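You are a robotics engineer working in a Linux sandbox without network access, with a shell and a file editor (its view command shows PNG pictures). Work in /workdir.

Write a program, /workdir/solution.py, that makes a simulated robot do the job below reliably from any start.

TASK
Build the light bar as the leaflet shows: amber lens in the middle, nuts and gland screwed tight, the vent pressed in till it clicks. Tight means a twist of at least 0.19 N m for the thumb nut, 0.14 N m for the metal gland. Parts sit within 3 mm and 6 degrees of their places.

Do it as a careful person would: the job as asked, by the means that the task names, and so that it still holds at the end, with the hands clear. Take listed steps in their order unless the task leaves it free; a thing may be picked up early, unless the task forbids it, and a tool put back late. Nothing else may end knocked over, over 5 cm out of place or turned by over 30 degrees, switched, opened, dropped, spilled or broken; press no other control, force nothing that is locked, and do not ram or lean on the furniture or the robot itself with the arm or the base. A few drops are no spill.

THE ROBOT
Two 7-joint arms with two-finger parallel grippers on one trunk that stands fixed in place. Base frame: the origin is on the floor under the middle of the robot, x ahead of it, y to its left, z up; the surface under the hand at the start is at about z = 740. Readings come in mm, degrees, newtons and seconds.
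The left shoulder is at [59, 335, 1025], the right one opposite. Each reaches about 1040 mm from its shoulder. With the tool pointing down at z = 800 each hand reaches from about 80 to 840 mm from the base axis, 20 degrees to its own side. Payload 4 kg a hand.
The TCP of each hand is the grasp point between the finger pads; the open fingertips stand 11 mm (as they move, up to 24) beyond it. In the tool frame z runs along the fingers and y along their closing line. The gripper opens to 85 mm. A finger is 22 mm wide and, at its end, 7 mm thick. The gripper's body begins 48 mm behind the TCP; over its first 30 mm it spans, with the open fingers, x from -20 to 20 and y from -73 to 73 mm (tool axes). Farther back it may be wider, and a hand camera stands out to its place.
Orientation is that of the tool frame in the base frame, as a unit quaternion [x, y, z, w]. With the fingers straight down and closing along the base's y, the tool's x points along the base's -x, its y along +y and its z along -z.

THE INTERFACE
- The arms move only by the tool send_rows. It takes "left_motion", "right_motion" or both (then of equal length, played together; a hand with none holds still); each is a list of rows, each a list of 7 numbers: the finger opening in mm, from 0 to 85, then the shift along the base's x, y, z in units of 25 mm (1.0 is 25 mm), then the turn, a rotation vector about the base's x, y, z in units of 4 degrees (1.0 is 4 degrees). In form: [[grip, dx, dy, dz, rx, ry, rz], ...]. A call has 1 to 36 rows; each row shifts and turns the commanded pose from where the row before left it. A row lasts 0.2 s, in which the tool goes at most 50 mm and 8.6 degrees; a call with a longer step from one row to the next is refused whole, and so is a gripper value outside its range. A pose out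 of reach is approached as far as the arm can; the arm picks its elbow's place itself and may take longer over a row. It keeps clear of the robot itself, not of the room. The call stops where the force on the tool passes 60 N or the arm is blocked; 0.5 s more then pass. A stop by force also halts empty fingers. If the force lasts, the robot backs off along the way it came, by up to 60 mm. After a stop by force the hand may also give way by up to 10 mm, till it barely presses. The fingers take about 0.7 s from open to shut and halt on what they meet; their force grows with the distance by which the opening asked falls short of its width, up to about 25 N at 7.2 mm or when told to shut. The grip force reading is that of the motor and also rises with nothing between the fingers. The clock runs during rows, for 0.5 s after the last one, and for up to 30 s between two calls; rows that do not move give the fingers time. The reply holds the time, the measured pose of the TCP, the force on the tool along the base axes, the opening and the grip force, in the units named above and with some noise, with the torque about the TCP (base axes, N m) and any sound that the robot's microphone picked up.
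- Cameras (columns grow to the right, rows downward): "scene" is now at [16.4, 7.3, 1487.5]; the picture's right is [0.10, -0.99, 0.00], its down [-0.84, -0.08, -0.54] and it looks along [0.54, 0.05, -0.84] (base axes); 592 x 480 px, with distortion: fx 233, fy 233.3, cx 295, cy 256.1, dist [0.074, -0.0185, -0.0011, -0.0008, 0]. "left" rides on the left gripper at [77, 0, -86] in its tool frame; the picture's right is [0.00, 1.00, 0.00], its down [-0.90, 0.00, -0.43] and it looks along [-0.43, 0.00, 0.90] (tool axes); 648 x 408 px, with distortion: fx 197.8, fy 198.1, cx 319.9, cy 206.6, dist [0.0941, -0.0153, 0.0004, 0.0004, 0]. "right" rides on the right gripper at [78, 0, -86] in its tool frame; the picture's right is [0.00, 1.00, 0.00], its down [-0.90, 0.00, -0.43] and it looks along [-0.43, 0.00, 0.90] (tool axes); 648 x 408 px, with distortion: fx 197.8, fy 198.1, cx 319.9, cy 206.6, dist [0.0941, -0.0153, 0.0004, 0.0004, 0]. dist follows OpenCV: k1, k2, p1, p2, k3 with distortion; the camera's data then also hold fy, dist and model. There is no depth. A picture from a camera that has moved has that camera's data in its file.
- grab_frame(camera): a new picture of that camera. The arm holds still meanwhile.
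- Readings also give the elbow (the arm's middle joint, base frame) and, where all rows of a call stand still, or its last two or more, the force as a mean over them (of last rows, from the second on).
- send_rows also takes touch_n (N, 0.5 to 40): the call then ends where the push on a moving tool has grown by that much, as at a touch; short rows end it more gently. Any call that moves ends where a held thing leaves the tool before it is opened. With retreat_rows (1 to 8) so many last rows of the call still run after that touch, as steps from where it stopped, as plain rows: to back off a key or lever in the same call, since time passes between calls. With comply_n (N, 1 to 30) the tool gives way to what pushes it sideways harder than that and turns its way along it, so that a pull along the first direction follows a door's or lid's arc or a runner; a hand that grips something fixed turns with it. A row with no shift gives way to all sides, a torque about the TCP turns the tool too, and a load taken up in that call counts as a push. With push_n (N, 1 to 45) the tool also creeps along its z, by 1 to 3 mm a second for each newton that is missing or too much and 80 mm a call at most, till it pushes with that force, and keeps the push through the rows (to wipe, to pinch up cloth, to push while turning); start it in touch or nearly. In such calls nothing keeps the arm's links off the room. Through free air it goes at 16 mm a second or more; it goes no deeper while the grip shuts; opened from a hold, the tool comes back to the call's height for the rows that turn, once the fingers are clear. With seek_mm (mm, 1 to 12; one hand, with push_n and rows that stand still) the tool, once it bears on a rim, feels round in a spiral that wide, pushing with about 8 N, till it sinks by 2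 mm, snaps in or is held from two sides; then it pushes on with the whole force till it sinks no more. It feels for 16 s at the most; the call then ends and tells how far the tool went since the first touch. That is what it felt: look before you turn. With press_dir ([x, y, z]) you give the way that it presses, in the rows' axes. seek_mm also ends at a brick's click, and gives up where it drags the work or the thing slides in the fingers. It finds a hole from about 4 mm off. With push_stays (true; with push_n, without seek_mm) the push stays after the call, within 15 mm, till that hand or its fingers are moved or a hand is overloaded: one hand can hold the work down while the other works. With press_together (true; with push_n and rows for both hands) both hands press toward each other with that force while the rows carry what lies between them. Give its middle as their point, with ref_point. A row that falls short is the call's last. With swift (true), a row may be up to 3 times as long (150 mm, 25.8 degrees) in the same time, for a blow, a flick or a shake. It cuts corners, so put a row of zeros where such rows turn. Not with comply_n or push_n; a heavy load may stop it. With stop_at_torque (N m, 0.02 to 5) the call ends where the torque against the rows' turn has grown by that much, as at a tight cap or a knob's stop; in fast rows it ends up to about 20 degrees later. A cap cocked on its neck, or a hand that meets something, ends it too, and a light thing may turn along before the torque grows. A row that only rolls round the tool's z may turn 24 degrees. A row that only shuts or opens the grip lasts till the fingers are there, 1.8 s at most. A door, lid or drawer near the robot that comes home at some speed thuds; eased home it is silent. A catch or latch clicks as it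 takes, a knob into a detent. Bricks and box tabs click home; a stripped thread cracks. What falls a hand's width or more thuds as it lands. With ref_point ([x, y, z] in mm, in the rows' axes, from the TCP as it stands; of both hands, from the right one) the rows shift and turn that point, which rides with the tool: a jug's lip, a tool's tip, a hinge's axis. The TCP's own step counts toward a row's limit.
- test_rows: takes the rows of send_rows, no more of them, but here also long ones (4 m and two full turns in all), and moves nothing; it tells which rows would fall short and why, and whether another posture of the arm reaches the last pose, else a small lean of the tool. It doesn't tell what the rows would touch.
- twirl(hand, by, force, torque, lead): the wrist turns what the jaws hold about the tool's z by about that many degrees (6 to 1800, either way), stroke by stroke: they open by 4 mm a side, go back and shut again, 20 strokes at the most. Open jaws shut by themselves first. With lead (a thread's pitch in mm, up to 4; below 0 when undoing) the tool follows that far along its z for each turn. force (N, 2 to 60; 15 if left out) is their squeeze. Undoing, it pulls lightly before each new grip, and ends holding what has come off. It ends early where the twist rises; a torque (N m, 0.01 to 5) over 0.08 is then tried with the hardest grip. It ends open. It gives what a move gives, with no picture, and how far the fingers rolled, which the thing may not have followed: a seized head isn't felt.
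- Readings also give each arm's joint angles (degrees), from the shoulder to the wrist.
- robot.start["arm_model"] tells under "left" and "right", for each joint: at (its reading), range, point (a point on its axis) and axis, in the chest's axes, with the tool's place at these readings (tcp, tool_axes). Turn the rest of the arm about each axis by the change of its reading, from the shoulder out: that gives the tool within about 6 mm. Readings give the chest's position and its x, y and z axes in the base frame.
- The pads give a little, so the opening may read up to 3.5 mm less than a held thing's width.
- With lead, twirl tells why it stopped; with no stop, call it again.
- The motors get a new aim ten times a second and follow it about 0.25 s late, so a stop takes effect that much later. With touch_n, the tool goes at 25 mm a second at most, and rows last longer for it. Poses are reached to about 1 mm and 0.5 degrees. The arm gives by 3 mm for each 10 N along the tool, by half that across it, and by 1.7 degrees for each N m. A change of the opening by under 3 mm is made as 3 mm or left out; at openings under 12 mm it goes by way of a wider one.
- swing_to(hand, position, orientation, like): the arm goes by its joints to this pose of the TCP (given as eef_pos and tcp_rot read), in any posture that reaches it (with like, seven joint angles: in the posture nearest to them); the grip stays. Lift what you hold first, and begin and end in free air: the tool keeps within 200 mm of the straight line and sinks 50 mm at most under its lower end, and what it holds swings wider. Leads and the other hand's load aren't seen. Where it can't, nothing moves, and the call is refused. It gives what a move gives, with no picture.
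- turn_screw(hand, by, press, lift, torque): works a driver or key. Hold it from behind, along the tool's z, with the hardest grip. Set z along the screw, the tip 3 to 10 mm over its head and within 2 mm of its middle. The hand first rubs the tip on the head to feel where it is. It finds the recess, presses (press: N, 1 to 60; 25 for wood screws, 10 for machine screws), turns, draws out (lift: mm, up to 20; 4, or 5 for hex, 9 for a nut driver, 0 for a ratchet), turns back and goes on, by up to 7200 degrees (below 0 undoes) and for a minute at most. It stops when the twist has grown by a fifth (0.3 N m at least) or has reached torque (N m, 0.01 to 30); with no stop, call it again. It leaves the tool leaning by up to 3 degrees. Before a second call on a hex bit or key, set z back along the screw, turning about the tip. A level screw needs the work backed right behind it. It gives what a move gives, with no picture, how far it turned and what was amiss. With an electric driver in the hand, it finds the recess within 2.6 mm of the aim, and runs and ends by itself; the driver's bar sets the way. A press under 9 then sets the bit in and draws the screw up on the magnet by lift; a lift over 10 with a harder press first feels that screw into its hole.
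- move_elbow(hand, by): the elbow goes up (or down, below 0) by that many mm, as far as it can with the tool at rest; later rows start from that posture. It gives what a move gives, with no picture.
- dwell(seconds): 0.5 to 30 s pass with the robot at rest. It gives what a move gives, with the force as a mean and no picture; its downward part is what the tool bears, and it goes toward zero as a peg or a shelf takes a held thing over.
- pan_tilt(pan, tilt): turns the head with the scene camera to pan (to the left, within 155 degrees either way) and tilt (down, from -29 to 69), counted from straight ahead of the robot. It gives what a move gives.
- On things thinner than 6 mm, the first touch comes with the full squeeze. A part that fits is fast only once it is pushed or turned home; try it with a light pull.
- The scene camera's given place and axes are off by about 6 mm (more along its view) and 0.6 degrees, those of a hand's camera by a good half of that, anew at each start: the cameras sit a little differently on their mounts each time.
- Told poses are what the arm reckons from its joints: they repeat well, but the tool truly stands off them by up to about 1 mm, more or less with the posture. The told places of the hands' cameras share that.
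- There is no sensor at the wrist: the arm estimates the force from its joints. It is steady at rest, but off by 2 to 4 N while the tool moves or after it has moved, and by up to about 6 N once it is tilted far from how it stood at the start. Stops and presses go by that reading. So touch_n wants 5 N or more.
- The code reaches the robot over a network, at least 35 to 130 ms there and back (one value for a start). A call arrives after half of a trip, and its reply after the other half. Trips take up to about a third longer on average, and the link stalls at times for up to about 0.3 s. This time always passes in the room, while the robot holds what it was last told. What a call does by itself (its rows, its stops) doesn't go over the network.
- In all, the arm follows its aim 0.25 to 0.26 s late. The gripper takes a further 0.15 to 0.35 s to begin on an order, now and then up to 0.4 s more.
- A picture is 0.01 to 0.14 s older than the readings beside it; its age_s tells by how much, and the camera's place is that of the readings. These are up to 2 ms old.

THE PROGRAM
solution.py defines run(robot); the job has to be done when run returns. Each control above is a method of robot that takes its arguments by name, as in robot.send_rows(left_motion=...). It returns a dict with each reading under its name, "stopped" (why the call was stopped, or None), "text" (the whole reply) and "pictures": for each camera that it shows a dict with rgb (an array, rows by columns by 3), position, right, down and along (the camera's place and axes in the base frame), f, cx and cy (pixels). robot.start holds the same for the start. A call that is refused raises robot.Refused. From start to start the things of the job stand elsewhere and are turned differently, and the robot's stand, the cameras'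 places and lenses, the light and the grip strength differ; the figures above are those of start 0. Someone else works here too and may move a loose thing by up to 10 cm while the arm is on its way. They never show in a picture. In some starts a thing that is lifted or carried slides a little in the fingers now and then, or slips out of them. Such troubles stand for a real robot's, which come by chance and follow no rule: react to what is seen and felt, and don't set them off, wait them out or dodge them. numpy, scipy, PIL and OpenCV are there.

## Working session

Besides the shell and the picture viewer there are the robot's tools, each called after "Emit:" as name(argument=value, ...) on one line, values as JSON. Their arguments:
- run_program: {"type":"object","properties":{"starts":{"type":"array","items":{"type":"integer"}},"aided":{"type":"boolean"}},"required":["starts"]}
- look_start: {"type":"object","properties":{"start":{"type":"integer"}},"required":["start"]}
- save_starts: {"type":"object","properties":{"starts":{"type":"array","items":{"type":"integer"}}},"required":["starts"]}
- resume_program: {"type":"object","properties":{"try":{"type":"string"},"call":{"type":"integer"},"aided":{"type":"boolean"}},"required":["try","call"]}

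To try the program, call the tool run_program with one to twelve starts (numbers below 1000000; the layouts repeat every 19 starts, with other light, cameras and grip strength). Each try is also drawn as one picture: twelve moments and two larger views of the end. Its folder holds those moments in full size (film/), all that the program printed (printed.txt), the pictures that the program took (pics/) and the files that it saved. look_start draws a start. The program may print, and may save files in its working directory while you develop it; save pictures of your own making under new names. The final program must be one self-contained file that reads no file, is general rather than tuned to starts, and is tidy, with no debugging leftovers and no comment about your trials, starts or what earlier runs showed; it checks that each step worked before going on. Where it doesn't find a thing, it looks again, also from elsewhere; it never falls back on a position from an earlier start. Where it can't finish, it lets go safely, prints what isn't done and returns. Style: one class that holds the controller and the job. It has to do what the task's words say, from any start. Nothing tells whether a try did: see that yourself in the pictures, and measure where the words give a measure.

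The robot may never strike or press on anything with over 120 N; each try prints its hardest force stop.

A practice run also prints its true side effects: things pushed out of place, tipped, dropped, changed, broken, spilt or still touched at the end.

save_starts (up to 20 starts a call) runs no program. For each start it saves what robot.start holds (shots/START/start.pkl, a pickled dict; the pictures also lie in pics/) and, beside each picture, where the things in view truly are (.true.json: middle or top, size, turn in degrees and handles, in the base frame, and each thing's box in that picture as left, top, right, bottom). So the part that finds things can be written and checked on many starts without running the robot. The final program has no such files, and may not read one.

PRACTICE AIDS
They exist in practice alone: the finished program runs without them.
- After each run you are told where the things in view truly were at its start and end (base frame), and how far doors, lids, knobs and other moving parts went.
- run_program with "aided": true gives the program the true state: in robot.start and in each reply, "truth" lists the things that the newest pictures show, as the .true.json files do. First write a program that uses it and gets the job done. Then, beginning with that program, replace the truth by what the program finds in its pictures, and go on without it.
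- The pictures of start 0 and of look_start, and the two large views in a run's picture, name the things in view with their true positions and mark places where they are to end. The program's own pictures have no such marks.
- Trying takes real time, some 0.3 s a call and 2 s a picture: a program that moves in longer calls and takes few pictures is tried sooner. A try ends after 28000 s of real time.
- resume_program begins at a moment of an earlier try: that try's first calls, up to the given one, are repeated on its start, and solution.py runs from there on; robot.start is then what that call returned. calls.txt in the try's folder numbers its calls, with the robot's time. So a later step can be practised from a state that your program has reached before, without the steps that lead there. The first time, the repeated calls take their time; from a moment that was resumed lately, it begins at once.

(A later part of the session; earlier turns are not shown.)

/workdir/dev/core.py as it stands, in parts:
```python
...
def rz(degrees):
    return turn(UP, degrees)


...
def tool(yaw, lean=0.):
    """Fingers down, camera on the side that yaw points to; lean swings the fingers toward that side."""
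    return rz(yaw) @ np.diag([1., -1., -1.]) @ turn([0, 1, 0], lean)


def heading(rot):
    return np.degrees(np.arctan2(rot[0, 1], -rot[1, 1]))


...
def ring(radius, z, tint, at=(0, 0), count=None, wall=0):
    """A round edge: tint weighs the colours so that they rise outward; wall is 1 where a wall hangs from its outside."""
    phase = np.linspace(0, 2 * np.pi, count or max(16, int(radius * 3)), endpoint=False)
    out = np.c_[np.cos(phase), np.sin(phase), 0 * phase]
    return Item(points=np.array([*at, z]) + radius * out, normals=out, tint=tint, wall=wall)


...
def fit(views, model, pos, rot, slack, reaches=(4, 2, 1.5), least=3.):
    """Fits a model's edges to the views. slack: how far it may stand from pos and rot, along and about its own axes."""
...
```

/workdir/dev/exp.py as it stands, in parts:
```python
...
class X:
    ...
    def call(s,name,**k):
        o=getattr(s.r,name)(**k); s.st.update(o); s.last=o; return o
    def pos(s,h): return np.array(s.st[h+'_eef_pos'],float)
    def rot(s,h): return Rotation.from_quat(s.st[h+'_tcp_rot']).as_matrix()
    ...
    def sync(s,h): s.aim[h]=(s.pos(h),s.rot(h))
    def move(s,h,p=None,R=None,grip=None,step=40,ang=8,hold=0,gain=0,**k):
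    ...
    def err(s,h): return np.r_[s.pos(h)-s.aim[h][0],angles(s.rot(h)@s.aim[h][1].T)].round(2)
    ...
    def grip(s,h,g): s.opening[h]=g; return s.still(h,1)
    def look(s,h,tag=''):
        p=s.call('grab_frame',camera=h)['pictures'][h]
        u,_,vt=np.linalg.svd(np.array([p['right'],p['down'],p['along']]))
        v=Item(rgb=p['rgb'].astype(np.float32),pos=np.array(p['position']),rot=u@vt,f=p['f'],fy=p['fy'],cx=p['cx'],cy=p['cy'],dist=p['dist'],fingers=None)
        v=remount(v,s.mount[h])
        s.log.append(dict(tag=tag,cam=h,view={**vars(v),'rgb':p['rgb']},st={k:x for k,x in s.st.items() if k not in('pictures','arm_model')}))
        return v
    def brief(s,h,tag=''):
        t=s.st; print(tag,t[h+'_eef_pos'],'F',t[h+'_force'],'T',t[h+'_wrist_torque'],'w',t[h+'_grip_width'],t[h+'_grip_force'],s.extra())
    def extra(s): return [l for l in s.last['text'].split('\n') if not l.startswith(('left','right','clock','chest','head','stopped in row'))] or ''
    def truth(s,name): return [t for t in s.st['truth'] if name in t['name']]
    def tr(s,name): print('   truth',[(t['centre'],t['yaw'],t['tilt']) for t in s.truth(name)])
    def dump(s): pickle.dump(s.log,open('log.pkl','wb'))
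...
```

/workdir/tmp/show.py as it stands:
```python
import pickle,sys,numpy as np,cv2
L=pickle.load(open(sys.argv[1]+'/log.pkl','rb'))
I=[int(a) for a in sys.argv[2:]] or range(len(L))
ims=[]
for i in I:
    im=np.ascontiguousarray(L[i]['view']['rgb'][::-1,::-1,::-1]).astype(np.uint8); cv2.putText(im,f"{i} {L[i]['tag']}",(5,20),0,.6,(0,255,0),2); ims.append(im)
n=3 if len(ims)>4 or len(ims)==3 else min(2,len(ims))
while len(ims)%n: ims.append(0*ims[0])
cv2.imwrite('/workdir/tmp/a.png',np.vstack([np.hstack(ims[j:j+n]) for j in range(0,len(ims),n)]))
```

View /workdir/tmp/a.png

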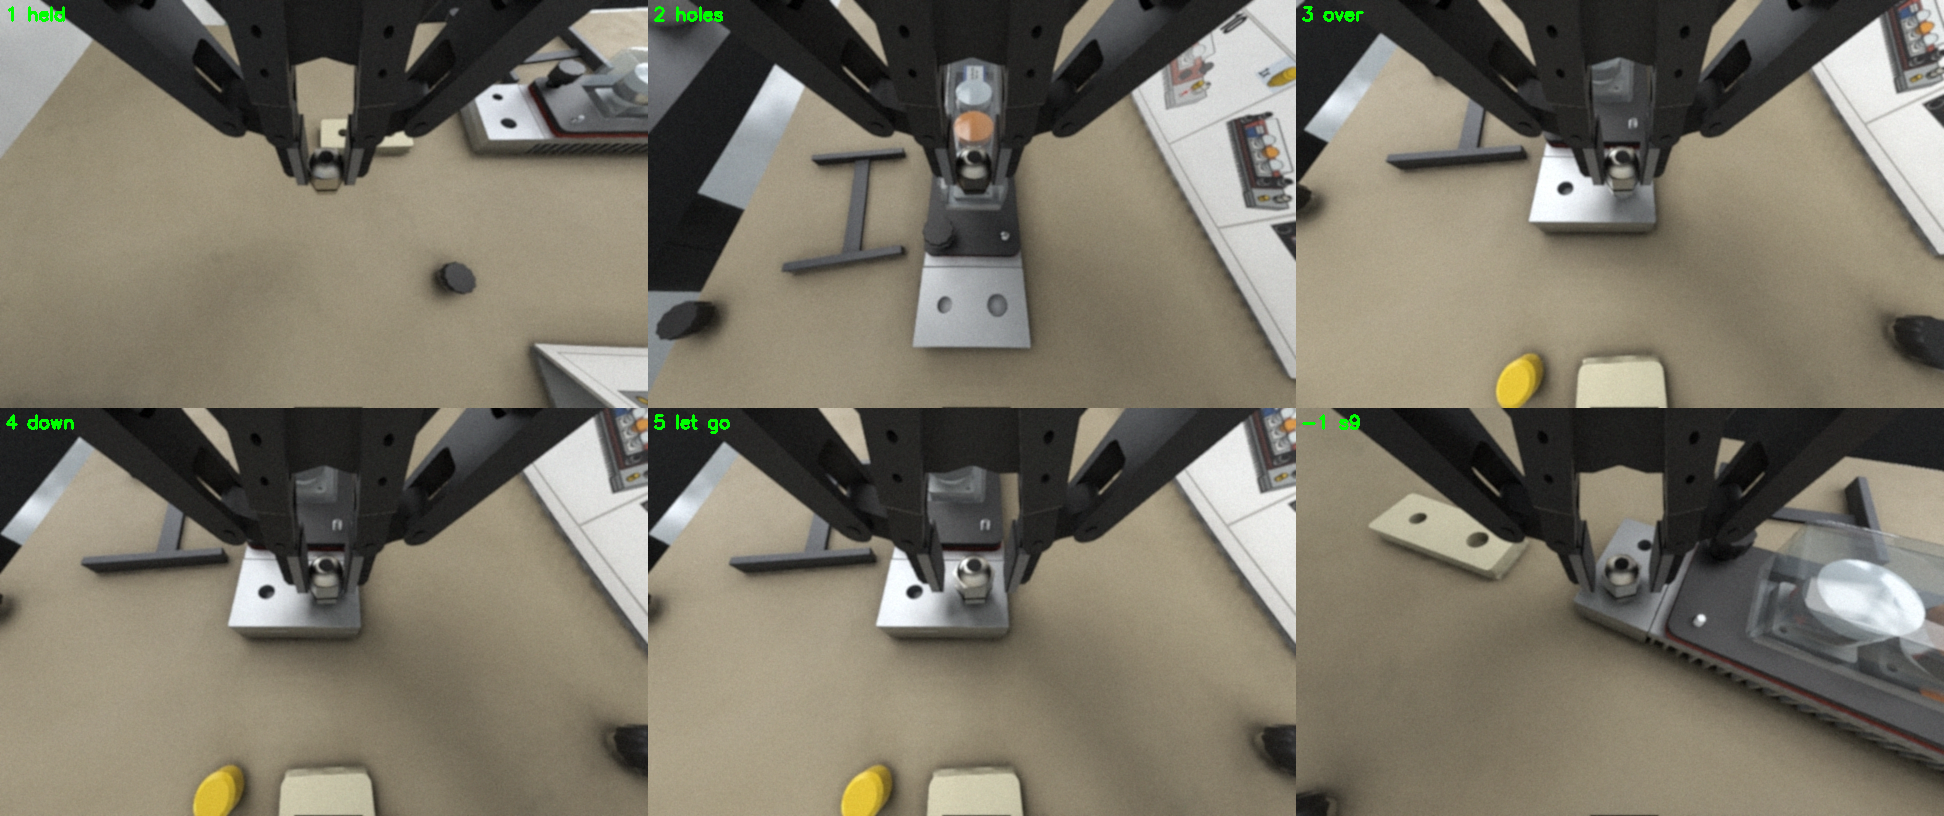

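```bash
cd /workdir && cat > dev/e16.py <<'EOF'
def run(robot):
    b=X(robot); h='right'; T=739.1
    try:
        c0=b.pos(h); y0=heading(b.rot(h)); print(c0,y0)
        b.move(h,c0+[0,0,70]); c=np.array([497.5,-238.5,T]); R=tool(-100)
        b.move(h,c-77*R[:,0]+[0,0,100],R,hold=1); v=b.look(h,'above')
        f=fit([v],[ring(9.,20.,(-1,0,1),count=40)],c,np.eye(3),[5,5,.01,.01,.01,.01]); print('vent',f.pos,f.share)
        g=f.pos+[0,0,11+24.6]; b.move(h,g+[0,0,30],grip=32); b.move(h,g+[0,0,3],gain=1); b.move(h,g,gain=.7); b.grip(h,6); b.brief(h,'grip')
        rel=b.rot(h).T@(f.pos-b.pos(h)); b.move(h,g+[0,0,80]); b.look(h,'held')
        B=np.array([537.5,15.5,763.0]); by=-92.; R=tool(by)
        b.move(h,B+rz(by)@[146.7-77,-10,95],R,hold=1)
        v=b.look(h,'holes'); at=(146.7,-21.9,0)
        f=fit([v],[ring(5.55,0,(1,1,1),at[:2])],B,rz(by),[5,5,.01,.01,.01,.01]); print('hole',f.pos,f.share); tgt=f.pos+rz(by)@at
        b.move(h,tgt+[0,0,30]-R@rel,R); b.move(h,tgt+[0,0,6]-R@rel,R,gain=1,hold=1); b.look(h,'over'); f0=b.st[h+'_force'][2]
        for z in np.arange(4.5,-12,-1.5):
            b.move(h,tgt+[0,0,z]-R@rel,R,gain=.5 if z>0 else 0,hold=2)
            print('  z',round(z,1),b.err(h),b.st[h+'_force'],b.extra())
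            if b.st[h+'_force'][2]-f0>6: break
        b.look(h,'down'); b.grip(h,32); b.look(h,'let go'); b.tr('vent')
        b.move(h,tgt+[0,0,55],R); b.grip(h,0); b.move(h,tgt+[0,0,46],R,gain=1)
        for z in np.arange(44.5,15,-1.5):
            b.move(h,tgt+[0,0,z],R,hold=2)
            print('  z',round(z,1),round(b.pos(h)[2]-tgt[2]-24.6,1),b.err(h),b.st[h+'_force'],b.extra())
            if b.st[h+'_force'][2]>50: break
        b.move(h,tgt+[0,0,70],R); b.move(h,B+rz(by)@[146.7-40,-10,95],R,grip=38,hold=1); b.look(h,'pressed'); b.tr('vent'); b.tr('gland')
        R=tool(by); b.move(h,c0+[0,0,40],R); b.move(h,c0,R)
        for q in (.2,.2,.3,.3,.4,.4,.6,.6,1,1):
            b.move(h,c0,tool(by+120),gain=1,ang=8)
            o=b.call('twirl',hand=h,by=60,force=15,torque=q,lead=1.5); ex=b.extra(); b.sync(h); b.opening[h]=b.st[h+'_grip_width']; y=heading(b.rot(h))
            b.move(h,c0,tool(by),gain=1,ang=8); b.look(h,'s')
            print(q,round(b.st['clock']),[(x['centre'],x['yaw']) for x in b.truth('gland')],'base',[(x['centre'],x['yaw']) for x in b.truth('base')],'w',b.st[h+'_grip_width'],round(y,1),ex)
    finally: b.dump()
EOF
cat dev/core.py dev/exp.py dev/e16.py > solution.py
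```

```text
(no output)
```

Emit:
resume_program(try="024_start0", call=753, aided=true)

```text
start 0: the program ran to its end; ended at 1039 s after 97 calls; force stops 0; side effects: none; picture: runs/025_start0/film.png
truly, at the start (base frame, mm): finned lamp base middle [542.0, 15.0, 759.0], turned -92.0 degrees; potted driver middle [710.0, 231.0, 751.0], turned 23.0 degrees; led module middle [573.0, 434.0, 744.0], turned -170.0 degrees; reflector cup middle [637.0, 341.0, 752.0], turned -138.0 degrees; flood lens middle [558.0, 344.0, 749.0], turned -5.0 degrees; led module middle [475.0, 490.0, 744.0], turned 105.0 degrees; reflector cup middle [445.0, 236.0, 752.0], turned 176.0 degrees; amber lens middle [398.0, 379.0, 749.0], turned -50.0 degrees; led module middle [360.0, 303.0, 744.0], turned -23.0 degrees; reflector cup middle [636.0, 168.0, 752.0], turned -6.0 degrees; flood lens middle [642.0, 231.0, 749.0], turned 12.0 degrees; lamp gasket middle [411.0, -29.0, 754.0], turned -84.0 degrees; lamp hood middle [686.0, -15.0, 761.0], turned -90.0 degrees; thumb nut middle [618.0, -224.0, 749.0], turned -94.0 degrees; thumb nut middle [717.0, -226.0, 749.0], turned -122.0 degrees; thumb nut middle [317.0, -128.0, 749.0], turned 158.0 degrees
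truly, at the end (base frame, mm): finned lamp base middle [540.0, 15.0, 759.0], turned -92.0 degrees; potted driver middle [544.0, 119.0, 775.0], turned 88.0 degrees; led module middle [542.0, 72.0, 768.0], turned -92.0 degrees; flood lens middle [541.0, 72.0, 794.0], turned -98.0 degrees; led module middle [540.0, 25.0, 768.0], turned 88.0 degrees; amber lens middle [540.0, 25.0, 794.0], turned -144.0 degrees; led module middle [538.0, -22.0, 768.0], turned -92.0 degrees; flood lens middle [537.0, -22.0, 794.0], turned 6.0 degrees; lamp gasket middle [541.0, 45.0, 766.0], turned -92.0 degrees; lamp hood middle [541.0, 46.0, 789.0], turned -92.0 degrees; thumb nut middle [508.0, -78.0, 782.0], turned -174.0 degrees; thumb nut middle [717.0, -226.0, 749.0], turned -122.0 degrees; thumb nut middle [317.0, -128.0, 749.0], turned 158.0 degrees; thumb nut middle [375.0, -266.0, 749.0], turned 116.0 degrees; metal gland middle [596.0, -235.0, 752.0], turned 103.0 degrees; breather vent middle [510.0, -247.0, 749.0], turned 66.0 degrees
, 0.5, 0.4] 
  z 29.5 5.5 [-0.24  0.55  0.6  -0.08  0.24  0.06] [0.4, 1.1, 0.8] 
  z 28.0 3.5 [-0.24  0.35  0.1  -0.08  0.24  0.06] [0.3, 2.0, 1.8] 
  z 26.5 2.6 [-0.24  0.55  0.7  -0.08  0.24  0.06] [0.1, 2.2, 0.4] 
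  z 25.0 0.7 [-0.24  0.15  0.3  -0.08  0.24  0.06] [-0.5, -0.4, 1.4] 
  z 23.5 -0.7 [-0.14  0.35  0.4  -0.08  0.24  0.06] [-0.7, 0.4, 0.5] 
  z 22.0 -0.7 [-0.14  0.35  1.9   0.    0.16  0.06] [-1.8, -0.3, 4.2] 
  z 20.5 -0.7 [-0.14  0.35  3.4   0.    0.16  0.06] [-2.3, -0.9, 6.3] 
  z 19.0 -0.7 [-0.14  0.35  4.9   0.    0.16  0.06] [-3.1, -1.4, 10.4] 
  z 17.5 -0.7 [-0.14  0.35  6.4   0.    0.16  0.06] [-3.7, -2.0, 12.1] 
  z 16.0 -0.7 [-0.14  0.35  7.9   0.    0.16  0.06] [-4.8, -2.4, 16.0] 
   truth []
   truth []
0.2 953 [([596.0, -235.0, 752.0], 103.0)] base [([540.0, 15.0, 759.0], -92.0)] w 0.0 28.0 ['fingers rolled: 0.0', 'strokes: 0', 'stopped: the jaws are shut, and hold nothing']
0.2 962 [([596.0, -235.0, 752.0], 103.0)] base [([540.0, 15.0, 759.0], -92.0)] w 0.0 28.1 ['fingers rolled: 0.0', 'strokes: 0', 'stopped: the jaws are shut, and hold nothing']
0.3 972 [([596.0, -235.0, 752.0], 103.0)] base [([540.0, 15.0, 759.0], -92.0)] w 0.0 28.0 ['fingers rolled: 0.0', 'strokes: 0', 'stopped: the jaws are shut, and hold nothing']
0.3 982 [([596.0, -235.0, 752.0], 103.0)] base [([540.0, 15.0, 759.0], -92.0)] w 0.0 28.1 ['fingers rolled: 0.0', 'strokes: 0', 'stopped: the jaws are shut, and hold nothing']
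0.4 991 [([596.0, -235.0, 752.0], 103.0)] base [([540.0, 15.0, 759.0], -92.0)] w 0.0 28.2 ['fingers rolled: 0.0', 'strokes: 0', 'stopped: the jaws are shut, and hold nothing']
0.4 1001 [([596.0, -235.0, 752.0], 103.0)] base [([540.0, 15.0, 759.0], -92.0)] w 0.0 28.4 ['fingers rolled: 0.0', 'strokes: 0', 'stopped: the jaws are shut, and hold nothing']
0.6 1010 [([596.0, -235.0, 752.0], 103.0)] base [([540.0, 15.0, 759.0], -92.0)] w 0.0 28.0 ['fingers rolled: 0.0', 'strokes: 0', 'stopped: the jaws are shut, and hold nothing']
0.6 1020 [([596.0, -235.0, 752.0], 103.0)] base [([540.0, 15.0, 759.0], -92.0)] w 0.0 28.0 ['fingers rolled: 0.0', 'strokes: 0', 'stopped: the jaws are shut, and hold nothing']
1 1029 [([596.0, -235.0, 752.0], 103.0)] base [([540.0, 15.0, 759.0], -92.0)] w 0.0 27.9 ['fingers rolled: 0.0', 'strokes: 0', 'stopped: the jaws are shut, and hold nothing']
1 1039 [([596.0, -235.0, 752.0], 103.0)] base [([540.0, 15.0, 759.0], -92.0)] w 0.0 28.1 ['fingers rolled: 0.0', 'strokes: 0', 'stopped: the jaws are shut, and hold nothing']
```

```bash
cd /workdir; cat runs/025_start0/printed.txt; python3 tmp/show.py runs/025_start0 0 1 3 5 6 -1; tail -2 runs/025_start0/calls.txt
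```

```text
[ 610.9 -272.4  795.2] -129.9454577892687
vent [ 496.08 -237.78  739.1 ] 1.0
grip [500.1, -235.4, 782.2] F [3.4, 2.4, 16.4] T [0.06, -0.58, 0.0] w 8.0 19.6 
STOP stopped in row 2 (right hand): the held thing left the tool; the commanded pose is now the measured one
hole [537.05  15.5  763.  ] 1.0
  z 4.5 [ 0.29  0.76 -0.41  0.01  0.32  0.06] [0.4, 2.3, 0.1] 
  z 3.0 [ 0.49 -0.34  0.19  0.01  0.32  0.06] [0.6, 0.3, 0.6] 
  z 1.5 [ 0.09 -0.44 -0.21 -0.   -0.16  0.06] [0.3, 0.7, 0.6] 
  z 0.0 [ 0.19 -0.14  0.09 -0.   -0.16  0.06] [-0.2, 0.1, -0.3] 
  z -1.5 [-0.51 -0.44 -0.01 -0.   -0.16  0.06] [0.3, 0.0, 0.0] 
  z -3.0 [-0.31 -0.34 -0.31 -0.   -0.16  0.06] [0.8, -0.2, -0.3] 
  z -4.5 [-0.51 -0.34 -0.21 -0.   -0.16  0.06] [1.2, 0.3, -0.7] 
  z -6.0 [-0.31 -0.14 -0.71 -0.   -0.16  0.06] [0.8, 0.6, 0.9] 
  z -7.5 [-0.41 -0.14 -0.11 -0.   -0.16  0.06] [-0.5, 0.0, 1.1] 
  z -9.0 [-0.11 -0.24  0.29 -0.   -0.16  0.06] [0.1, 0.2, -0.1] 
  z -10.5 [-0.11 -0.24 -0.41 -0.   -0.16  0.06] [0.2, 0.4, 0.6] 
   truth []
  z 44.5 20.5 [-0.04  0.25  0.6  -0.08  0.24  0.06] [-0.9, 0.7, 0.3] 
  z 43.0 18.7 [-0.24  0.35  0.3  -0.08  0.24  0.06] [-0.9, 0.4, -0.3] 
  z 41.5 17.4 [-0.34  0.25  0.5  -0.08  0.24  0.06] [-0.7, 0.3, 1.6] 
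  z 40.0 15.8 [-0.04  0.15  0.4  -0.08  0.24  0.06] [-1.5, -0.9, 1.3] 
  z 38.5 14.8 [-0.04  0.25  0.9  -0.08  0.24  0.06] [-2.3, -1.1, 2.1] 
  z 37.0 12.6 [-0.04  0.15  0.2  -0.08  0.24  0.06] [0.8, -0.3, 0.1] 
  z 35.5 11.6 [-0.24  0.65  0.7  -0.08  0.24  0.06] [0.2, 0.0, 0.6] 
  z 34.0 9.7 [-0.24  0.35  0.3  -0.08  0.24  0.06] [-0.1, 0.0, -0.5] 
  z 32.5 8.7 [-0.14  0.45  0.8  -0.08  0.24  0.06] [-1.4, 0.7, 1.2] 
  z 31.0 6.5 [ 0.06  0.45  0.1  -0.08  0.24  0.06] [-1.1, 0.5, 0.4] 
  z 29.5 5.5 [-0.24  0.55  0.6  -0.08  0.24  0.06] [0.4, 1.1, 0.8] 
  z 28.0 3.5 [-0.24  0.35  0.1  -0.08  0.24  0.06] [0.3, 2.0, 1.8] 
  z 26.5 2.6 [-0.24  0.55  0.7  -0.08  0.24  0.06] [0.1, 2.2, 0.4] 
  z 25.0 0.7 [-0.24  0.15  0.3  -0.08  0.24  0.06] [-0.5, -0.4, 1.4] 
  z 23.5 -0.7 [-0.14  0.35  0.4  -0.08  0.24  0.06] [-0.7, 0.4, 0.5] 
  z 22.0 -0.7 [-0.14  0.35  1.9   0.    0.16  0.06] [-1.8, -0.3, 4.2] 
  z 20.5 -0.7 [-0.14  0.35  3.4   0.    0.16  0.06] [-2.3, -0.9, 6.3] 
  z 19.0 -0.7 [-0.14  0.35  4.9   0.    0.16  0.06] [-3.1, -1.4, 10.4] 
  z 17.5 -0.7 [-0.14  0.35  6.4   0.    0.16  0.06] [-3.7, -2.0, 12.1] 
  z 16.0 -0.7 [-0.14  0.35  7.9   0.    0.16  0.06] [-4.8, -2.4, 16.0] 
   truth []
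   truth []
0.2 953 [([596.0, -235.0, 752.0], 103.0)] base [([540.0, 15.0, 759.0], -92.0)] w 0.0 28.0 ['fingers rolled: 0.0', 'strokes: 0', 'stopped: the jaws are shut, and hold nothing']
0.2 962 [([596.0, -235.0, 752.0], 103.0)] base [([540.0, 15.0, 759.0], -92.0)] w 0.0 28.1 ['fingers rolled: 0.0', 'strokes: 0', 'stopped: the jaws are shut, and hold nothing']
0.3 972 [([596.0, -235.0, 752.0], 103.0)] base [([540.0, 15.0, 759.0], -92.0)] w 0.0 28.0 ['fingers rolled: 0.0', 'strokes: 0', 'stopped: the jaws are shut, and hold nothing']
0.3 982 [([596.0, -235.0, 752.0], 103.0)] base [([540.0, 15.0, 759.0], -92.0)] w 0.0 28.1 ['fingers rolled: 0.0', 'strokes: 0', 'stopped: the jaws are shut, and hold nothing']
0.4 991 [([596.0, -235.0, 752.0], 103.0)] base [([540.0, 15.0, 759.0], -92.0)] w 0.0 28.2 ['fingers rolled: 0.0', 'strokes: 0', 'stopped: the jaws are shut, and hold nothing']
0.4 1001 [([596.0, -235.0, 752.0], 103.0)] base [([540.0, 15.0, 759.0], -92.0)] w 0.0 28.4 ['fingers rolled: 0.0', 'strokes: 0', 'stopped: the jaws are shut, and hold nothing']
0.6 1010 [([596.0, -235.0, 752.0], 103.0)] base [([540.0, 15.0, 759.0], -92.0)] w 0.0 28.0 ['fingers rolled: 0.0', 'strokes: 0', 'stopped: the jaws are shut, and hold nothing']
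0.6 1020 [([596.0, -235.0, 752.0], 103.0)] base [([540.0, 15.0, 759.0], -92.0)] w 0.0 28.0 ['fingers rolled: 0.0', 'strokes: 0', 'stopped: the jaws are shut, and hold nothing']
1 1029 [([596.0, -235.0, 752.0], 103.0)] base [([540.0, 15.0, 759.0], -92.0)] w 0.0 27.9 ['fingers rolled: 0.0', 'strokes: 0', 'stopped: the jaws are shut, and hold nothing']
1 1039 [([596.0, -235.0, 752.0], 103.0)] base [([540.0, 15.0, 759.0], -92.0)] w 0.0 28.1 ['fingers rolled: 0.0', 'strokes: 0', 'stopped: the jaws are shut, and hold nothing']
849 1039.2 s send_rows
850 1039.2 s grab_frame
```

View /workdir/tmp/a.png

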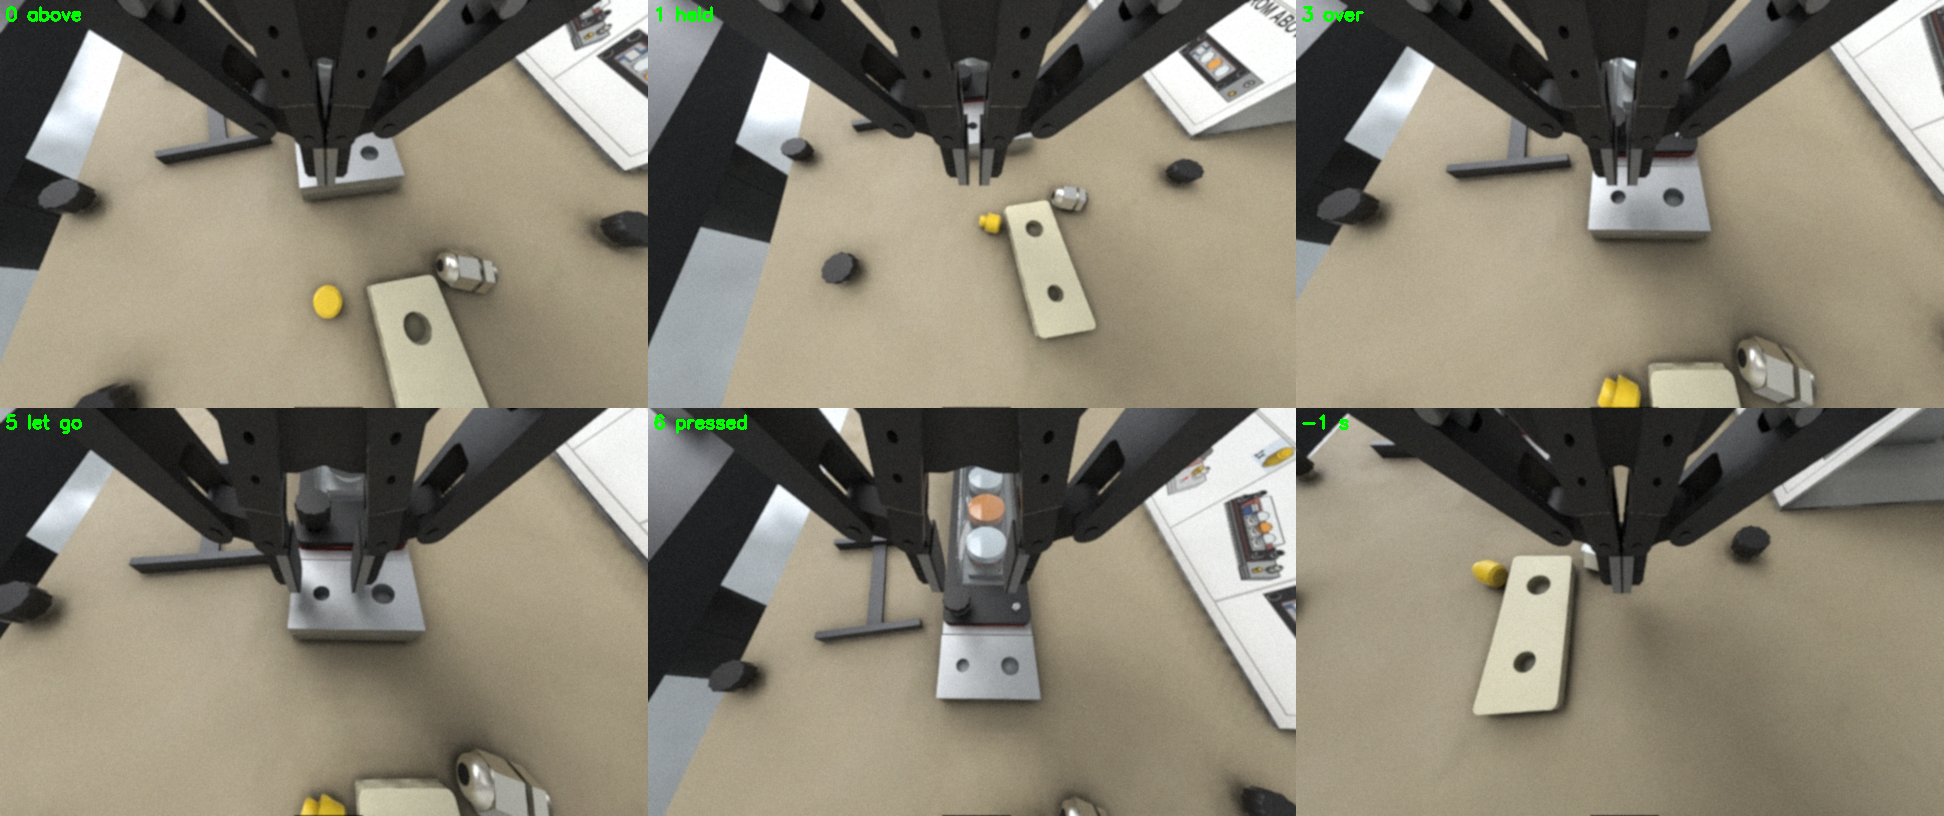

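```bash
cd /workdir && cat > dev/e16.py <<'EOF'
def run(robot):
    b=X(robot); h='right'; T=739.1
    try:
        c=np.array([497.5,-238.5,T]); R=tool(0)
        b.move(h,c-77*R[:,0]+[0,0,110],R,hold=1); v=b.look(h,'above')
        f=fit([v],[ring(9.,20.,(-1,0,1),count=40)],c,np.eye(3),[5,5,.01,.01,.01,.01]); print('vent',f.pos,f.share)
        g=f.pos+[0,0,11+24.6]; b.move(h,g+[0,0,30],grip=32); b.look(h,'pre'); b.move(h,g+[0,0,3],gain=1,touch_n=6); b.move(h,g,gain=.7); b.grip(h,6); b.brief(h,'grip')
        rel=b.rot(h).T@(f.pos-b.pos(h)); b.move(h,g+[0,0,80]); b.look(h,'held')
        B=np.array([540.68,14.66,763.0]); by=-91.6; R=tool(by)
        b.move(h,B+rz(by)@[146.7-77,-10,95],R,hold=1)
        v=b.look(h,'holes'); at=(146.7,-21.9,0)
        f=fit([v],[ring(5.55,0,(1,1,1),at[:2])],B,rz(by),[5,5,.01,.01,.01,.01]); print('hole',f.pos,f.share); tgt=f.pos+rz(by)@at
        b.move(h,tgt+[0,0,30]-R@rel,R); b.move(h,tgt+[0,0,6]-R@rel,R,gain=1,hold=1); b.look(h,'over'); f0=b.st[h+'_force'][2]
        for z in np.arange(4.5,-12,-1.5):
            b.move(h,tgt+[0,0,z]-R@rel,R,gain=.5 if z>0 else 0,hold=2)
            print('  z',round(z,1),b.err(h)[:3],b.st[h+'_force'],b.extra())
            if b.st[h+'_force'][2]-f0>6: break
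        b.look(h,'down'); b.grip(h,32); b.look(h,'let go'); b.tr('vent')
        b.move(h,tgt+[0,0,55],R); b.grip(h,0); b.move(h,tgt+[0,0,46],R,gain=1)
        for z in np.arange(44.5,10,-1.5):
            b.move(h,tgt+[0,0,z],R,hold=2)
            print('  z',round(z,1),round(b.pos(h)[2]-tgt[2]-24.6,1),b.err(h)[:3],b.st[h+'_force'],b.extra())
            if b.st[h+'_force'][2]>50: break
        b.move(h,tgt+[0,0,70],R); b.move(h,B+rz(by)@[146.7-40,-10,95],R,grip=38,hold=1); b.look(h,'pressed'); b.tr('vent'); b.tr('gland')
        g=np.array([449-.7,-248+.7,T+12]); u=np.array([np.cos(np.radians(57)),np.sin(np.radians(57)),0])
        R=tool(57+180,-30); cross=g-u*5.5; tips=cross+R[:,2]*5/np.cos(np.radians(30)); p=tips-R[:,2]*24.4
        b.move(h,p+[0,0,90],tool(57+180)); b.move(h,p-R[:,2]*50,R,grip=40,hold=1); b.move(h,p-R[:,2]*15,R,gain=1); b.move(h,p,R,touch_n=6); b.grip(h,12); b.move(h,p+[0,0,70])
        R2=tool(0,60); foot=np.array([660,-340,T]); p2=foot+[0,0,21.5]+R2@R.T@(p-cross)
        b.move(h,p2+[0,0,80],tool(0,0)); b.move(h,p2+[0,0,30],R2,hold=1); b.move(h,p2-[0,0,4],R2,touch_n=6); b.grip(h,40); b.move(h,b.pos(h)-R2[:,2]*40+[0,0,10])
        b.move(h,b.pos(h)+[0,0,50]); R=tool(0); b.move(h,foot-77*R[:,0]+[0,0,85],R,hold=1); v=b.look(h,'above'); b.tr('gland')
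        c=np.array([660.5,-338.5,T])
        f=fit([v],[ring(4.,32.,(1,1,1))],c,np.eye(3),[5,5,.01,.01,.01,.01]); print('gland',f.pos,f.share)
        g=f.pos+[0,0,14+24.4]; b.move(h,g+[0,0,30],grip=40); b.move(h,g+[0,0,3],gain=1); b.move(h,g,gain=.7); b.grip(h,12); b.brief(h,'grip')
        rel=b.rot(h).T@(f.pos-b.pos(h)); b.move(h,g+[0,0,80]); R=tool(by); rel[1]=0
        tgt=tgt+rz(by)@[1.5,42,0]
        b.move(h,tgt+[0,0,30]-R@rel,R); b.move(h,tgt+[0,0,6]-R@rel,R,gain=1,hold=1); b.look(h,'over'); f0=b.st[h+'_force'][2]
        for z in np.arange(4.5,-9,-1.5):
            b.move(h,tgt+[0,0,z]-R@rel,R,gain=.5 if z>0 else 0,hold=2)
            print('  z',round(z,1),b.err(h)[:3],b.st[h+'_force'],b.extra())
            if b.st[h+'_force'][2]-f0>5: break
        c=b.pos(h); b.grip(h,38); b.look(h,'let go'); b.tr('gland'); b.tr('base'); b.move(h,c,tool(by+60),gain=1)
        o=b.call('twirl',hand=h,by=1300,force=15,torque=.15,lead=1.5); print(b.extra(),b.st['clock']); b.sync(h); b.opening[h]=b.st[h+'_grip_width']; c0=b.pos(h); print(c,c0)
        for q in (.15,.2,.2,.3,.3,.4,.4,.6,.6,1,1):
            b.move(h,c0,tool(by+60),gain=1,ang=8)
            o=b.call('twirl',hand=h,by=60,force=15,torque=q,lead=1.5); ex=b.extra(); b.sync(h); b.opening[h]=b.st[h+'_grip_width']; y=heading(b.rot(h))
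            b.look(h,'s')
            print(q,round(b.st['clock']),[(x['centre'],x['yaw']) for x in b.truth('gland')],'base',[(x['centre'],x['yaw']) for x in b.truth('base')],'w',b.st[h+'_grip_width'],round(y,1),ex)
    finally: b.dump()
EOF
cat dev/core.py dev/exp.py dev/e16.py > solution.py
```

```text
(no output)
```

Emit:
run_program(starts=[0], aided=true)

```text
start 0: the program ran to its end; ended at 277 s after 122 calls; force stops 0; side effects: none; picture: runs/026_start0/film.png
truly, at the start (base frame, mm): finned lamp base middle [542.0, 15.0, 759.0], turned -92.0 degrees; potted driver middle [710.0, 231.0, 751.0], turned 23.0 degrees; led module middle [573.0, 434.0, 744.0], turned -170.0 degrees; reflector cup middle [637.0, 341.0, 752.0], turned -138.0 degrees; flood lens middle [558.0, 344.0, 749.0], turned -5.0 degrees; led module middle [475.0, 490.0, 744.0], turned 105.0 degrees; reflector cup middle [445.0, 236.0, 752.0], turned 176.0 degrees; amber lens middle [398.0, 379.0, 749.0], turned -50.0 degrees; led module middle [360.0, 303.0, 744.0], turned -23.0 degrees; reflector cup middle [636.0, 168.0, 752.0], turned -6.0 degrees; flood lens middle [642.0, 231.0, 749.0], turned 12.0 degrees; lamp gasket middle [411.0, -29.0, 754.0], turned -84.0 degrees; lamp hood middle [686.0, -15.0, 761.0], turned -90.0 degrees; thumb nut middle [618.0, -224.0, 749.0], turned -94.0 degrees; thumb nut middle [717.0, -226.0, 749.0], turned -122.0 degrees; thumb nut middle [317.0, -128.0, 749.0], turned 158.0 degrees
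truly, at the end (base frame, mm): finned lamp base middle [542.0, 14.0, 759.0], turned -92.0 degrees; potted driver middle [710.0, 231.0, 751.0], turned 23.0 degrees; led module middle [573.0, 434.0, 744.0], turned -170.0 degrees; reflector cup middle [637.0, 341.0, 752.0], turned -138.0 degrees; flood lens middle [558.0, 344.0, 749.0], turned -5.0 degrees; led module middle [475.0, 490.0, 744.0], turned 105.0 degrees; reflector cup middle [445.0, 236.0, 752.0], turned 176.0 degrees; amber lens middle [398.0, 379.0, 749.0], turned -50.0 degrees; led module middle [360.0, 303.0, 744.0], turned -23.0 degrees; reflector cup middle [636.0, 168.0, 752.0], turned -6.0 degrees; flood lens middle [642.0, 231.0, 749.0], turned 12.0 degrees; lamp gasket middle [411.0, -29.0, 754.0], turned -84.0 degrees; lamp hood middle [686.0, -15.0, 761.0], turned -90.0 degrees; thumb nut middle [618.0, -224.0, 749.0], turned -94.0 degrees; thumb nut middle [717.0, -226.0, 749.0], turned -122.0 degrees; thumb nut middle [317.0, -128.0, 749.0], turned 158.0 degrees
  z 29.5 12.4 [-0.16 -0.35  7.5 ] [-2.4, -2.7, 15.4] ['heard: snap']
  z 28.0 12.4 [-0.06 -0.35  9.  ] [-3.6, -3.0, 17.5] 
  z 26.5 12.4 [-0.06 -0.35 10.5 ] [-4.8, -3.6, 20.9] 
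  z 25.0 12.4 [-0.06 -0.35 12.  ] [-5.5, -3.5, 22.9] 
  z 23.5 12.3 [-0.06 -0.35 13.4 ] [-6.4, -4.1, 27.0] 
  z 22.0 12.3 [-0.06 -0.35 14.9 ] [-7.1, -4.5, 28.9] 
  z 20.5 12.3 [-0.06 -0.35 16.4 ] [-8.2, -5.1, 32.5] 
  z 19.0 12.2 [-0.06 -0.35 17.8 ] [-8.9, -5.3, 34.5] 
  z 17.5 12.2 [-0.06 -0.35 19.3 ] [-9.7, -5.6, 38.1] 
  z 16.0 12.2 [ 0.04 -0.35 20.8 ] [-10.5, -6.0, 40.3] 
  z 14.5 12.2 [ 0.04 -0.35 22.3 ] [-11.6, -6.4, 44.2] 
  z 13.0 12.1 [ 0.04 -0.35 23.7 ] [-12.2, -6.5, 45.7] 
  z 11.5 12.1 [ 0.04 -0.35 25.2 ] [-13.5, -7.2, 49.8] 
   truth []
   truth []
   truth []
gland [ 658.86 -337.81  739.1 ] 1.0
grip [659.2, -337.3, 777.8] F [-0.5, -2.9, 0.1] T [0.39, -0.48, -0.07] w 24.0 25.3 
  z 4.5 [-0.2   0.35  0.  ] [0.3, -1.1, 0.6] 
  z 3.0 [ 0.3   0.05 -0.1 ] [-1.0, 0.3, -0.1] 
  z 1.5 [ 0.2  -0.15  0.2 ] [0.4, 0.0, 1.0] 
  z 0.0 [ 0.3  -0.35  0.6 ] [1.1, -1.4, 1.3] 
  z -1.5 [0.9  0.35 1.4 ] [1.9, 0.0, 3.2] 
  z -3.0 [0.9  0.35 2.9 ] [0.8, -0.5, 5.6] 
  z -4.5 [0.9  0.35 4.4 ] [0.2, -0.9, 7.5] 
   truth []
   truth [([542.0, 15.0, 759.0], -92.0, 0)]
['fingers rolled: 860.0', 'strokes: 6'] 169.1
[ 557.3 -133.2  801.6] [ 557.3 -134.   795.4]
0.15 180 [] base [([542.0, 14.0, 759.0], -92.0)] w 35.2 -91.9 ['fingers rolled: 60.0', 'strokes: 1']
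0.2 188 [] base [([542.0, 14.0, 759.0], -92.0)] w 35.2 -91.5 ['fingers rolled: 60.0', 'strokes: 1']
0.2 197 [] base [([542.0, 14.0, 759.0], -92.0)] w 35.2 -91.6 ['fingers rolled: 60.0', 'strokes: 1']
0.3 207 [] base [([542.0, 14.0, 759.0], -92.0)] w 34.7 -91.5 ['fingers rolled: 60.0', 'strokes: 1']
0.3 221 [] base [([542.0, 14.0, 759.0], -92.0)] w 35.2 -39.9 ['fingers rolled: 2.0', 'strokes: 2', 'stopped: the twist at the wrist rose to the torque asked for']
0.4 230 [] base [([542.0, 14.0, 759.0], -92.0)] w 34.7 -91.3 ['fingers rolled: 60.0', 'strokes: 1']
0.4 240 [] base [([542.0, 14.0, 759.0], -92.0)] w 34.7 -91.5 ['fingers rolled: 60.0', 'strokes: 1']
0.6 250 [] base [([542.0, 14.0, 759.0], -92.0)] w 34.7 -92.1 ['fingers rolled: 60.0', 'strokes: 1']
0.6 260 [] base [([542.0, 14.0, 759.0], -92.0)] w 34.7 -91.5 ['fingers rolled: 60.0', 'strokes: 1']
1 268 [] base [([542.0, 14.0, 759.0], -92.0)] w 34.7 -91.8 ['fingers rolled: 60.0', 'strokes: 1']
1 277 [] base [([542.0, 14.0, 759.0], -92.0)] w 34.7 -91.3 ['fingers rolled: 60.0', 'strokes: 1']
```

```bash
cd /workdir; cat runs/026_start0/printed.txt; python3 tmp/show.py runs/026_start0 1 2 6 7 10 -1; tail -2 runs/026_start0/calls.txt
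```

```text
vent [ 496.23 -238.15  739.1 ] 1.0
grip [495.7, -237.6, 774.9] F [-0.7, -1.9, 1.5] T [0.35, -0.55, 0.01] w 17.9 24.8 
hole [540.45  15.49 763.  ] 1.0
  z 4.5 [-0.39  0.42 -0.8 ] [-0.2, 0.0, 0.0] 
  z 3.0 [-0.39 -0.68 -0.1 ] [-1.4, -0.7, 0.8] 
  z 1.5 [-0.29  0.52  0.1 ] [-1.2, -1.4, 1.7] 
  z 0.0 [-0.19  0.72  0.5 ] [-0.4, -1.3, 0.9] 
  z -1.5 [0.01 0.42 0.2 ] [0.1, -0.1, -0.1] 
  z -3.0 [0.51 0.12 1.2 ] [0.8, -0.7, 1.0] 
  z -4.5 [0.41 0.22 0.2 ] [0.1, -1.4, 0.6] 
  z -6.0 [0.41 0.32 0.7 ] [0.9, -1.9, -0.1] 
  z -7.5 [0.81 0.52 1.7 ] [-0.3, -1.8, 3.4] 
  z -9.0 [0.71 0.52 3.2 ] [-0.1, -1.9, 5.9] 
   truth []
  z 44.5 20.6 [-0.46 -0.05  0.7 ] [0.0, -1.1, 0.9] 
  z 43.0 18.6 [-0.26 -0.05  0.2 ] [0.3, -1.4, 0.5] 
  z 41.5 17.8 [-0.06 -0.15  0.9 ] [0.3, -1.1, 1.5] 
  z 40.0 15.8 [-0.16  0.05  0.4 ] [1.0, -0.2, 1.3] 
  z 38.5 14.8 [-0.16 -0.05  0.9 ] [-0.1, -0.6, 2.3] 
  z 37.0 13.7 [0.04 0.15 1.3 ] [1.0, -1.0, 4.0] 
  z 35.5 13.6 [0.14 0.15 2.7 ] [0.6, -1.1, 6.0] 
  z 34.0 13.5 [0.34 0.15 4.1 ] [-0.5, -1.8, 10.3] 
  z 32.5 13.5 [0.24 0.05 5.6 ] [0.3, -2.1, 11.1] 
  z 31.0 13.4 [0.44 0.05 7.  ] [-1.3, -2.6, 13.7] 
  z 29.5 12.4 [-0.16 -0.35  7.5 ] [-2.4, -2.7, 15.4] ['heard: snap']
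  z 28.0 12.4 [-0.06 -0.35  9.  ] [-3.6, -3.0, 17.5] 
  z 26.5 12.4 [-0.06 -0.35 10.5 ] [-4.8, -3.6, 20.9] 
  z 25.0 12.4 [-0.06 -0.35 12.  ] [-5.5, -3.5, 22.9] 
  z 23.5 12.3 [-0.06 -0.35 13.4 ] [-6.4, -4.1, 27.0] 
  z 22.0 12.3 [-0.06 -0.35 14.9 ] [-7.1, -4.5, 28.9] 
  z 20.5 12.3 [-0.06 -0.35 16.4 ] [-8.2, -5.1, 32.5] 
  z 19.0 12.2 [-0.06 -0.35 17.8 ] [-8.9, -5.3, 34.5] 
  z 17.5 12.2 [-0.06 -0.35 19.3 ] [-9.7, -5.6, 38.1] 
  z 16.0 12.2 [ 0.04 -0.35 20.8 ] [-10.5, -6.0, 40.3] 
  z 14.5 12.2 [ 0.04 -0.35 22.3 ] [-11.6, -6.4, 44.2] 
  z 13.0 12.1 [ 0.04 -0.35 23.7 ] [-12.2, -6.5, 45.7] 
  z 11.5 12.1 [ 0.04 -0.35 25.2 ] [-13.5, -7.2, 49.8] 
   truth []
   truth []
   truth []
gland [ 658.86 -337.81  739.1 ] 1.0
grip [659.2, -337.3, 777.8] F [-0.5, -2.9, 0.1] T [0.39, -0.48, -0.07] w 24.0 25.3 
  z 4.5 [-0.2   0.35  0.  ] [0.3, -1.1, 0.6] 
  z 3.0 [ 0.3   0.05 -0.1 ] [-1.0, 0.3, -0.1] 
  z 1.5 [ 0.2  -0.15  0.2 ] [0.4, 0.0, 1.0] 
  z 0.0 [ 0.3  -0.35  0.6 ] [1.1, -1.4, 1.3] 
  z -1.5 [0.9  0.35 1.4 ] [1.9, 0.0, 3.2] 
  z -3.0 [0.9  0.35 2.9 ] [0.8, -0.5, 5.6] 
  z -4.5 [0.9  0.35 4.4 ] [0.2, -0.9, 7.5] 
   truth []
   truth [([542.0, 15.0, 759.0], -92.0, 0)]
['fingers rolled: 860.0', 'strokes: 6'] 169.1
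[ 557.3 -133.2  801.6] [ 557.3 -134.   795.4]
0.15 180 [] base [([542.0, 14.0, 759.0], -92.0)] w 35.2 -91.9 ['fingers rolled: 60.0', 'strokes: 1']
0.2 188 [] base [([542.0, 14.0, 759.0], -92.0)] w 35.2 -91.5 ['fingers rolled: 60.0', 'strokes: 1']
0.2 197 [] base [([542.0, 14.0, 759.0], -92.0)] w 35.2 -91.6 ['fingers rolled: 60.0', 'strokes: 1']
0.3 207 [] base [([542.0, 14.0, 759.0], -92.0)] w 34.7 -91.5 ['fingers rolled: 60.0', 'strokes: 1']
0.3 221 [] base [([542.0, 14.0, 759.0], -92.0)] w 35.2 -39.9 ['fingers rolled: 2.0', 'strokes: 2', 'stopped: the twist at the wrist rose to the torque asked for']
0.4 230 [] base [([542.0, 14.0, 759.0], -92.0)] w 34.7 -91.3 ['fingers rolled: 60.0', 'strokes: 1']
0.4 240 [] base [([542.0, 14.0, 759.0], -92.0)] w 34.7 -91.5 ['fingers rolled: 60.0', 'strokes: 1']
0.6 250 [] base [([542.0, 14.0, 759.0], -92.0)] w 34.7 -92.1 ['fingers rolled: 60.0', 'strokes: 1']
0.6 260 [] base [([542.0, 14.0, 759.0], -92.0)] w 34.7 -91.5 ['fingers rolled: 60.0', 'strokes: 1']
1 268 [] base [([542.0, 14.0, 759.0], -92.0)] w 34.7 -91.8 ['fingers rolled: 60.0', 'strokes: 1']
1 277 [] base [([542.0, 14.0, 759.0], -92.0)] w 34.7 -91.3 ['fingers rolled: 60.0', 'strokes: 1']
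121 277.0 s twirl
122 277.0 s grab_frame
```

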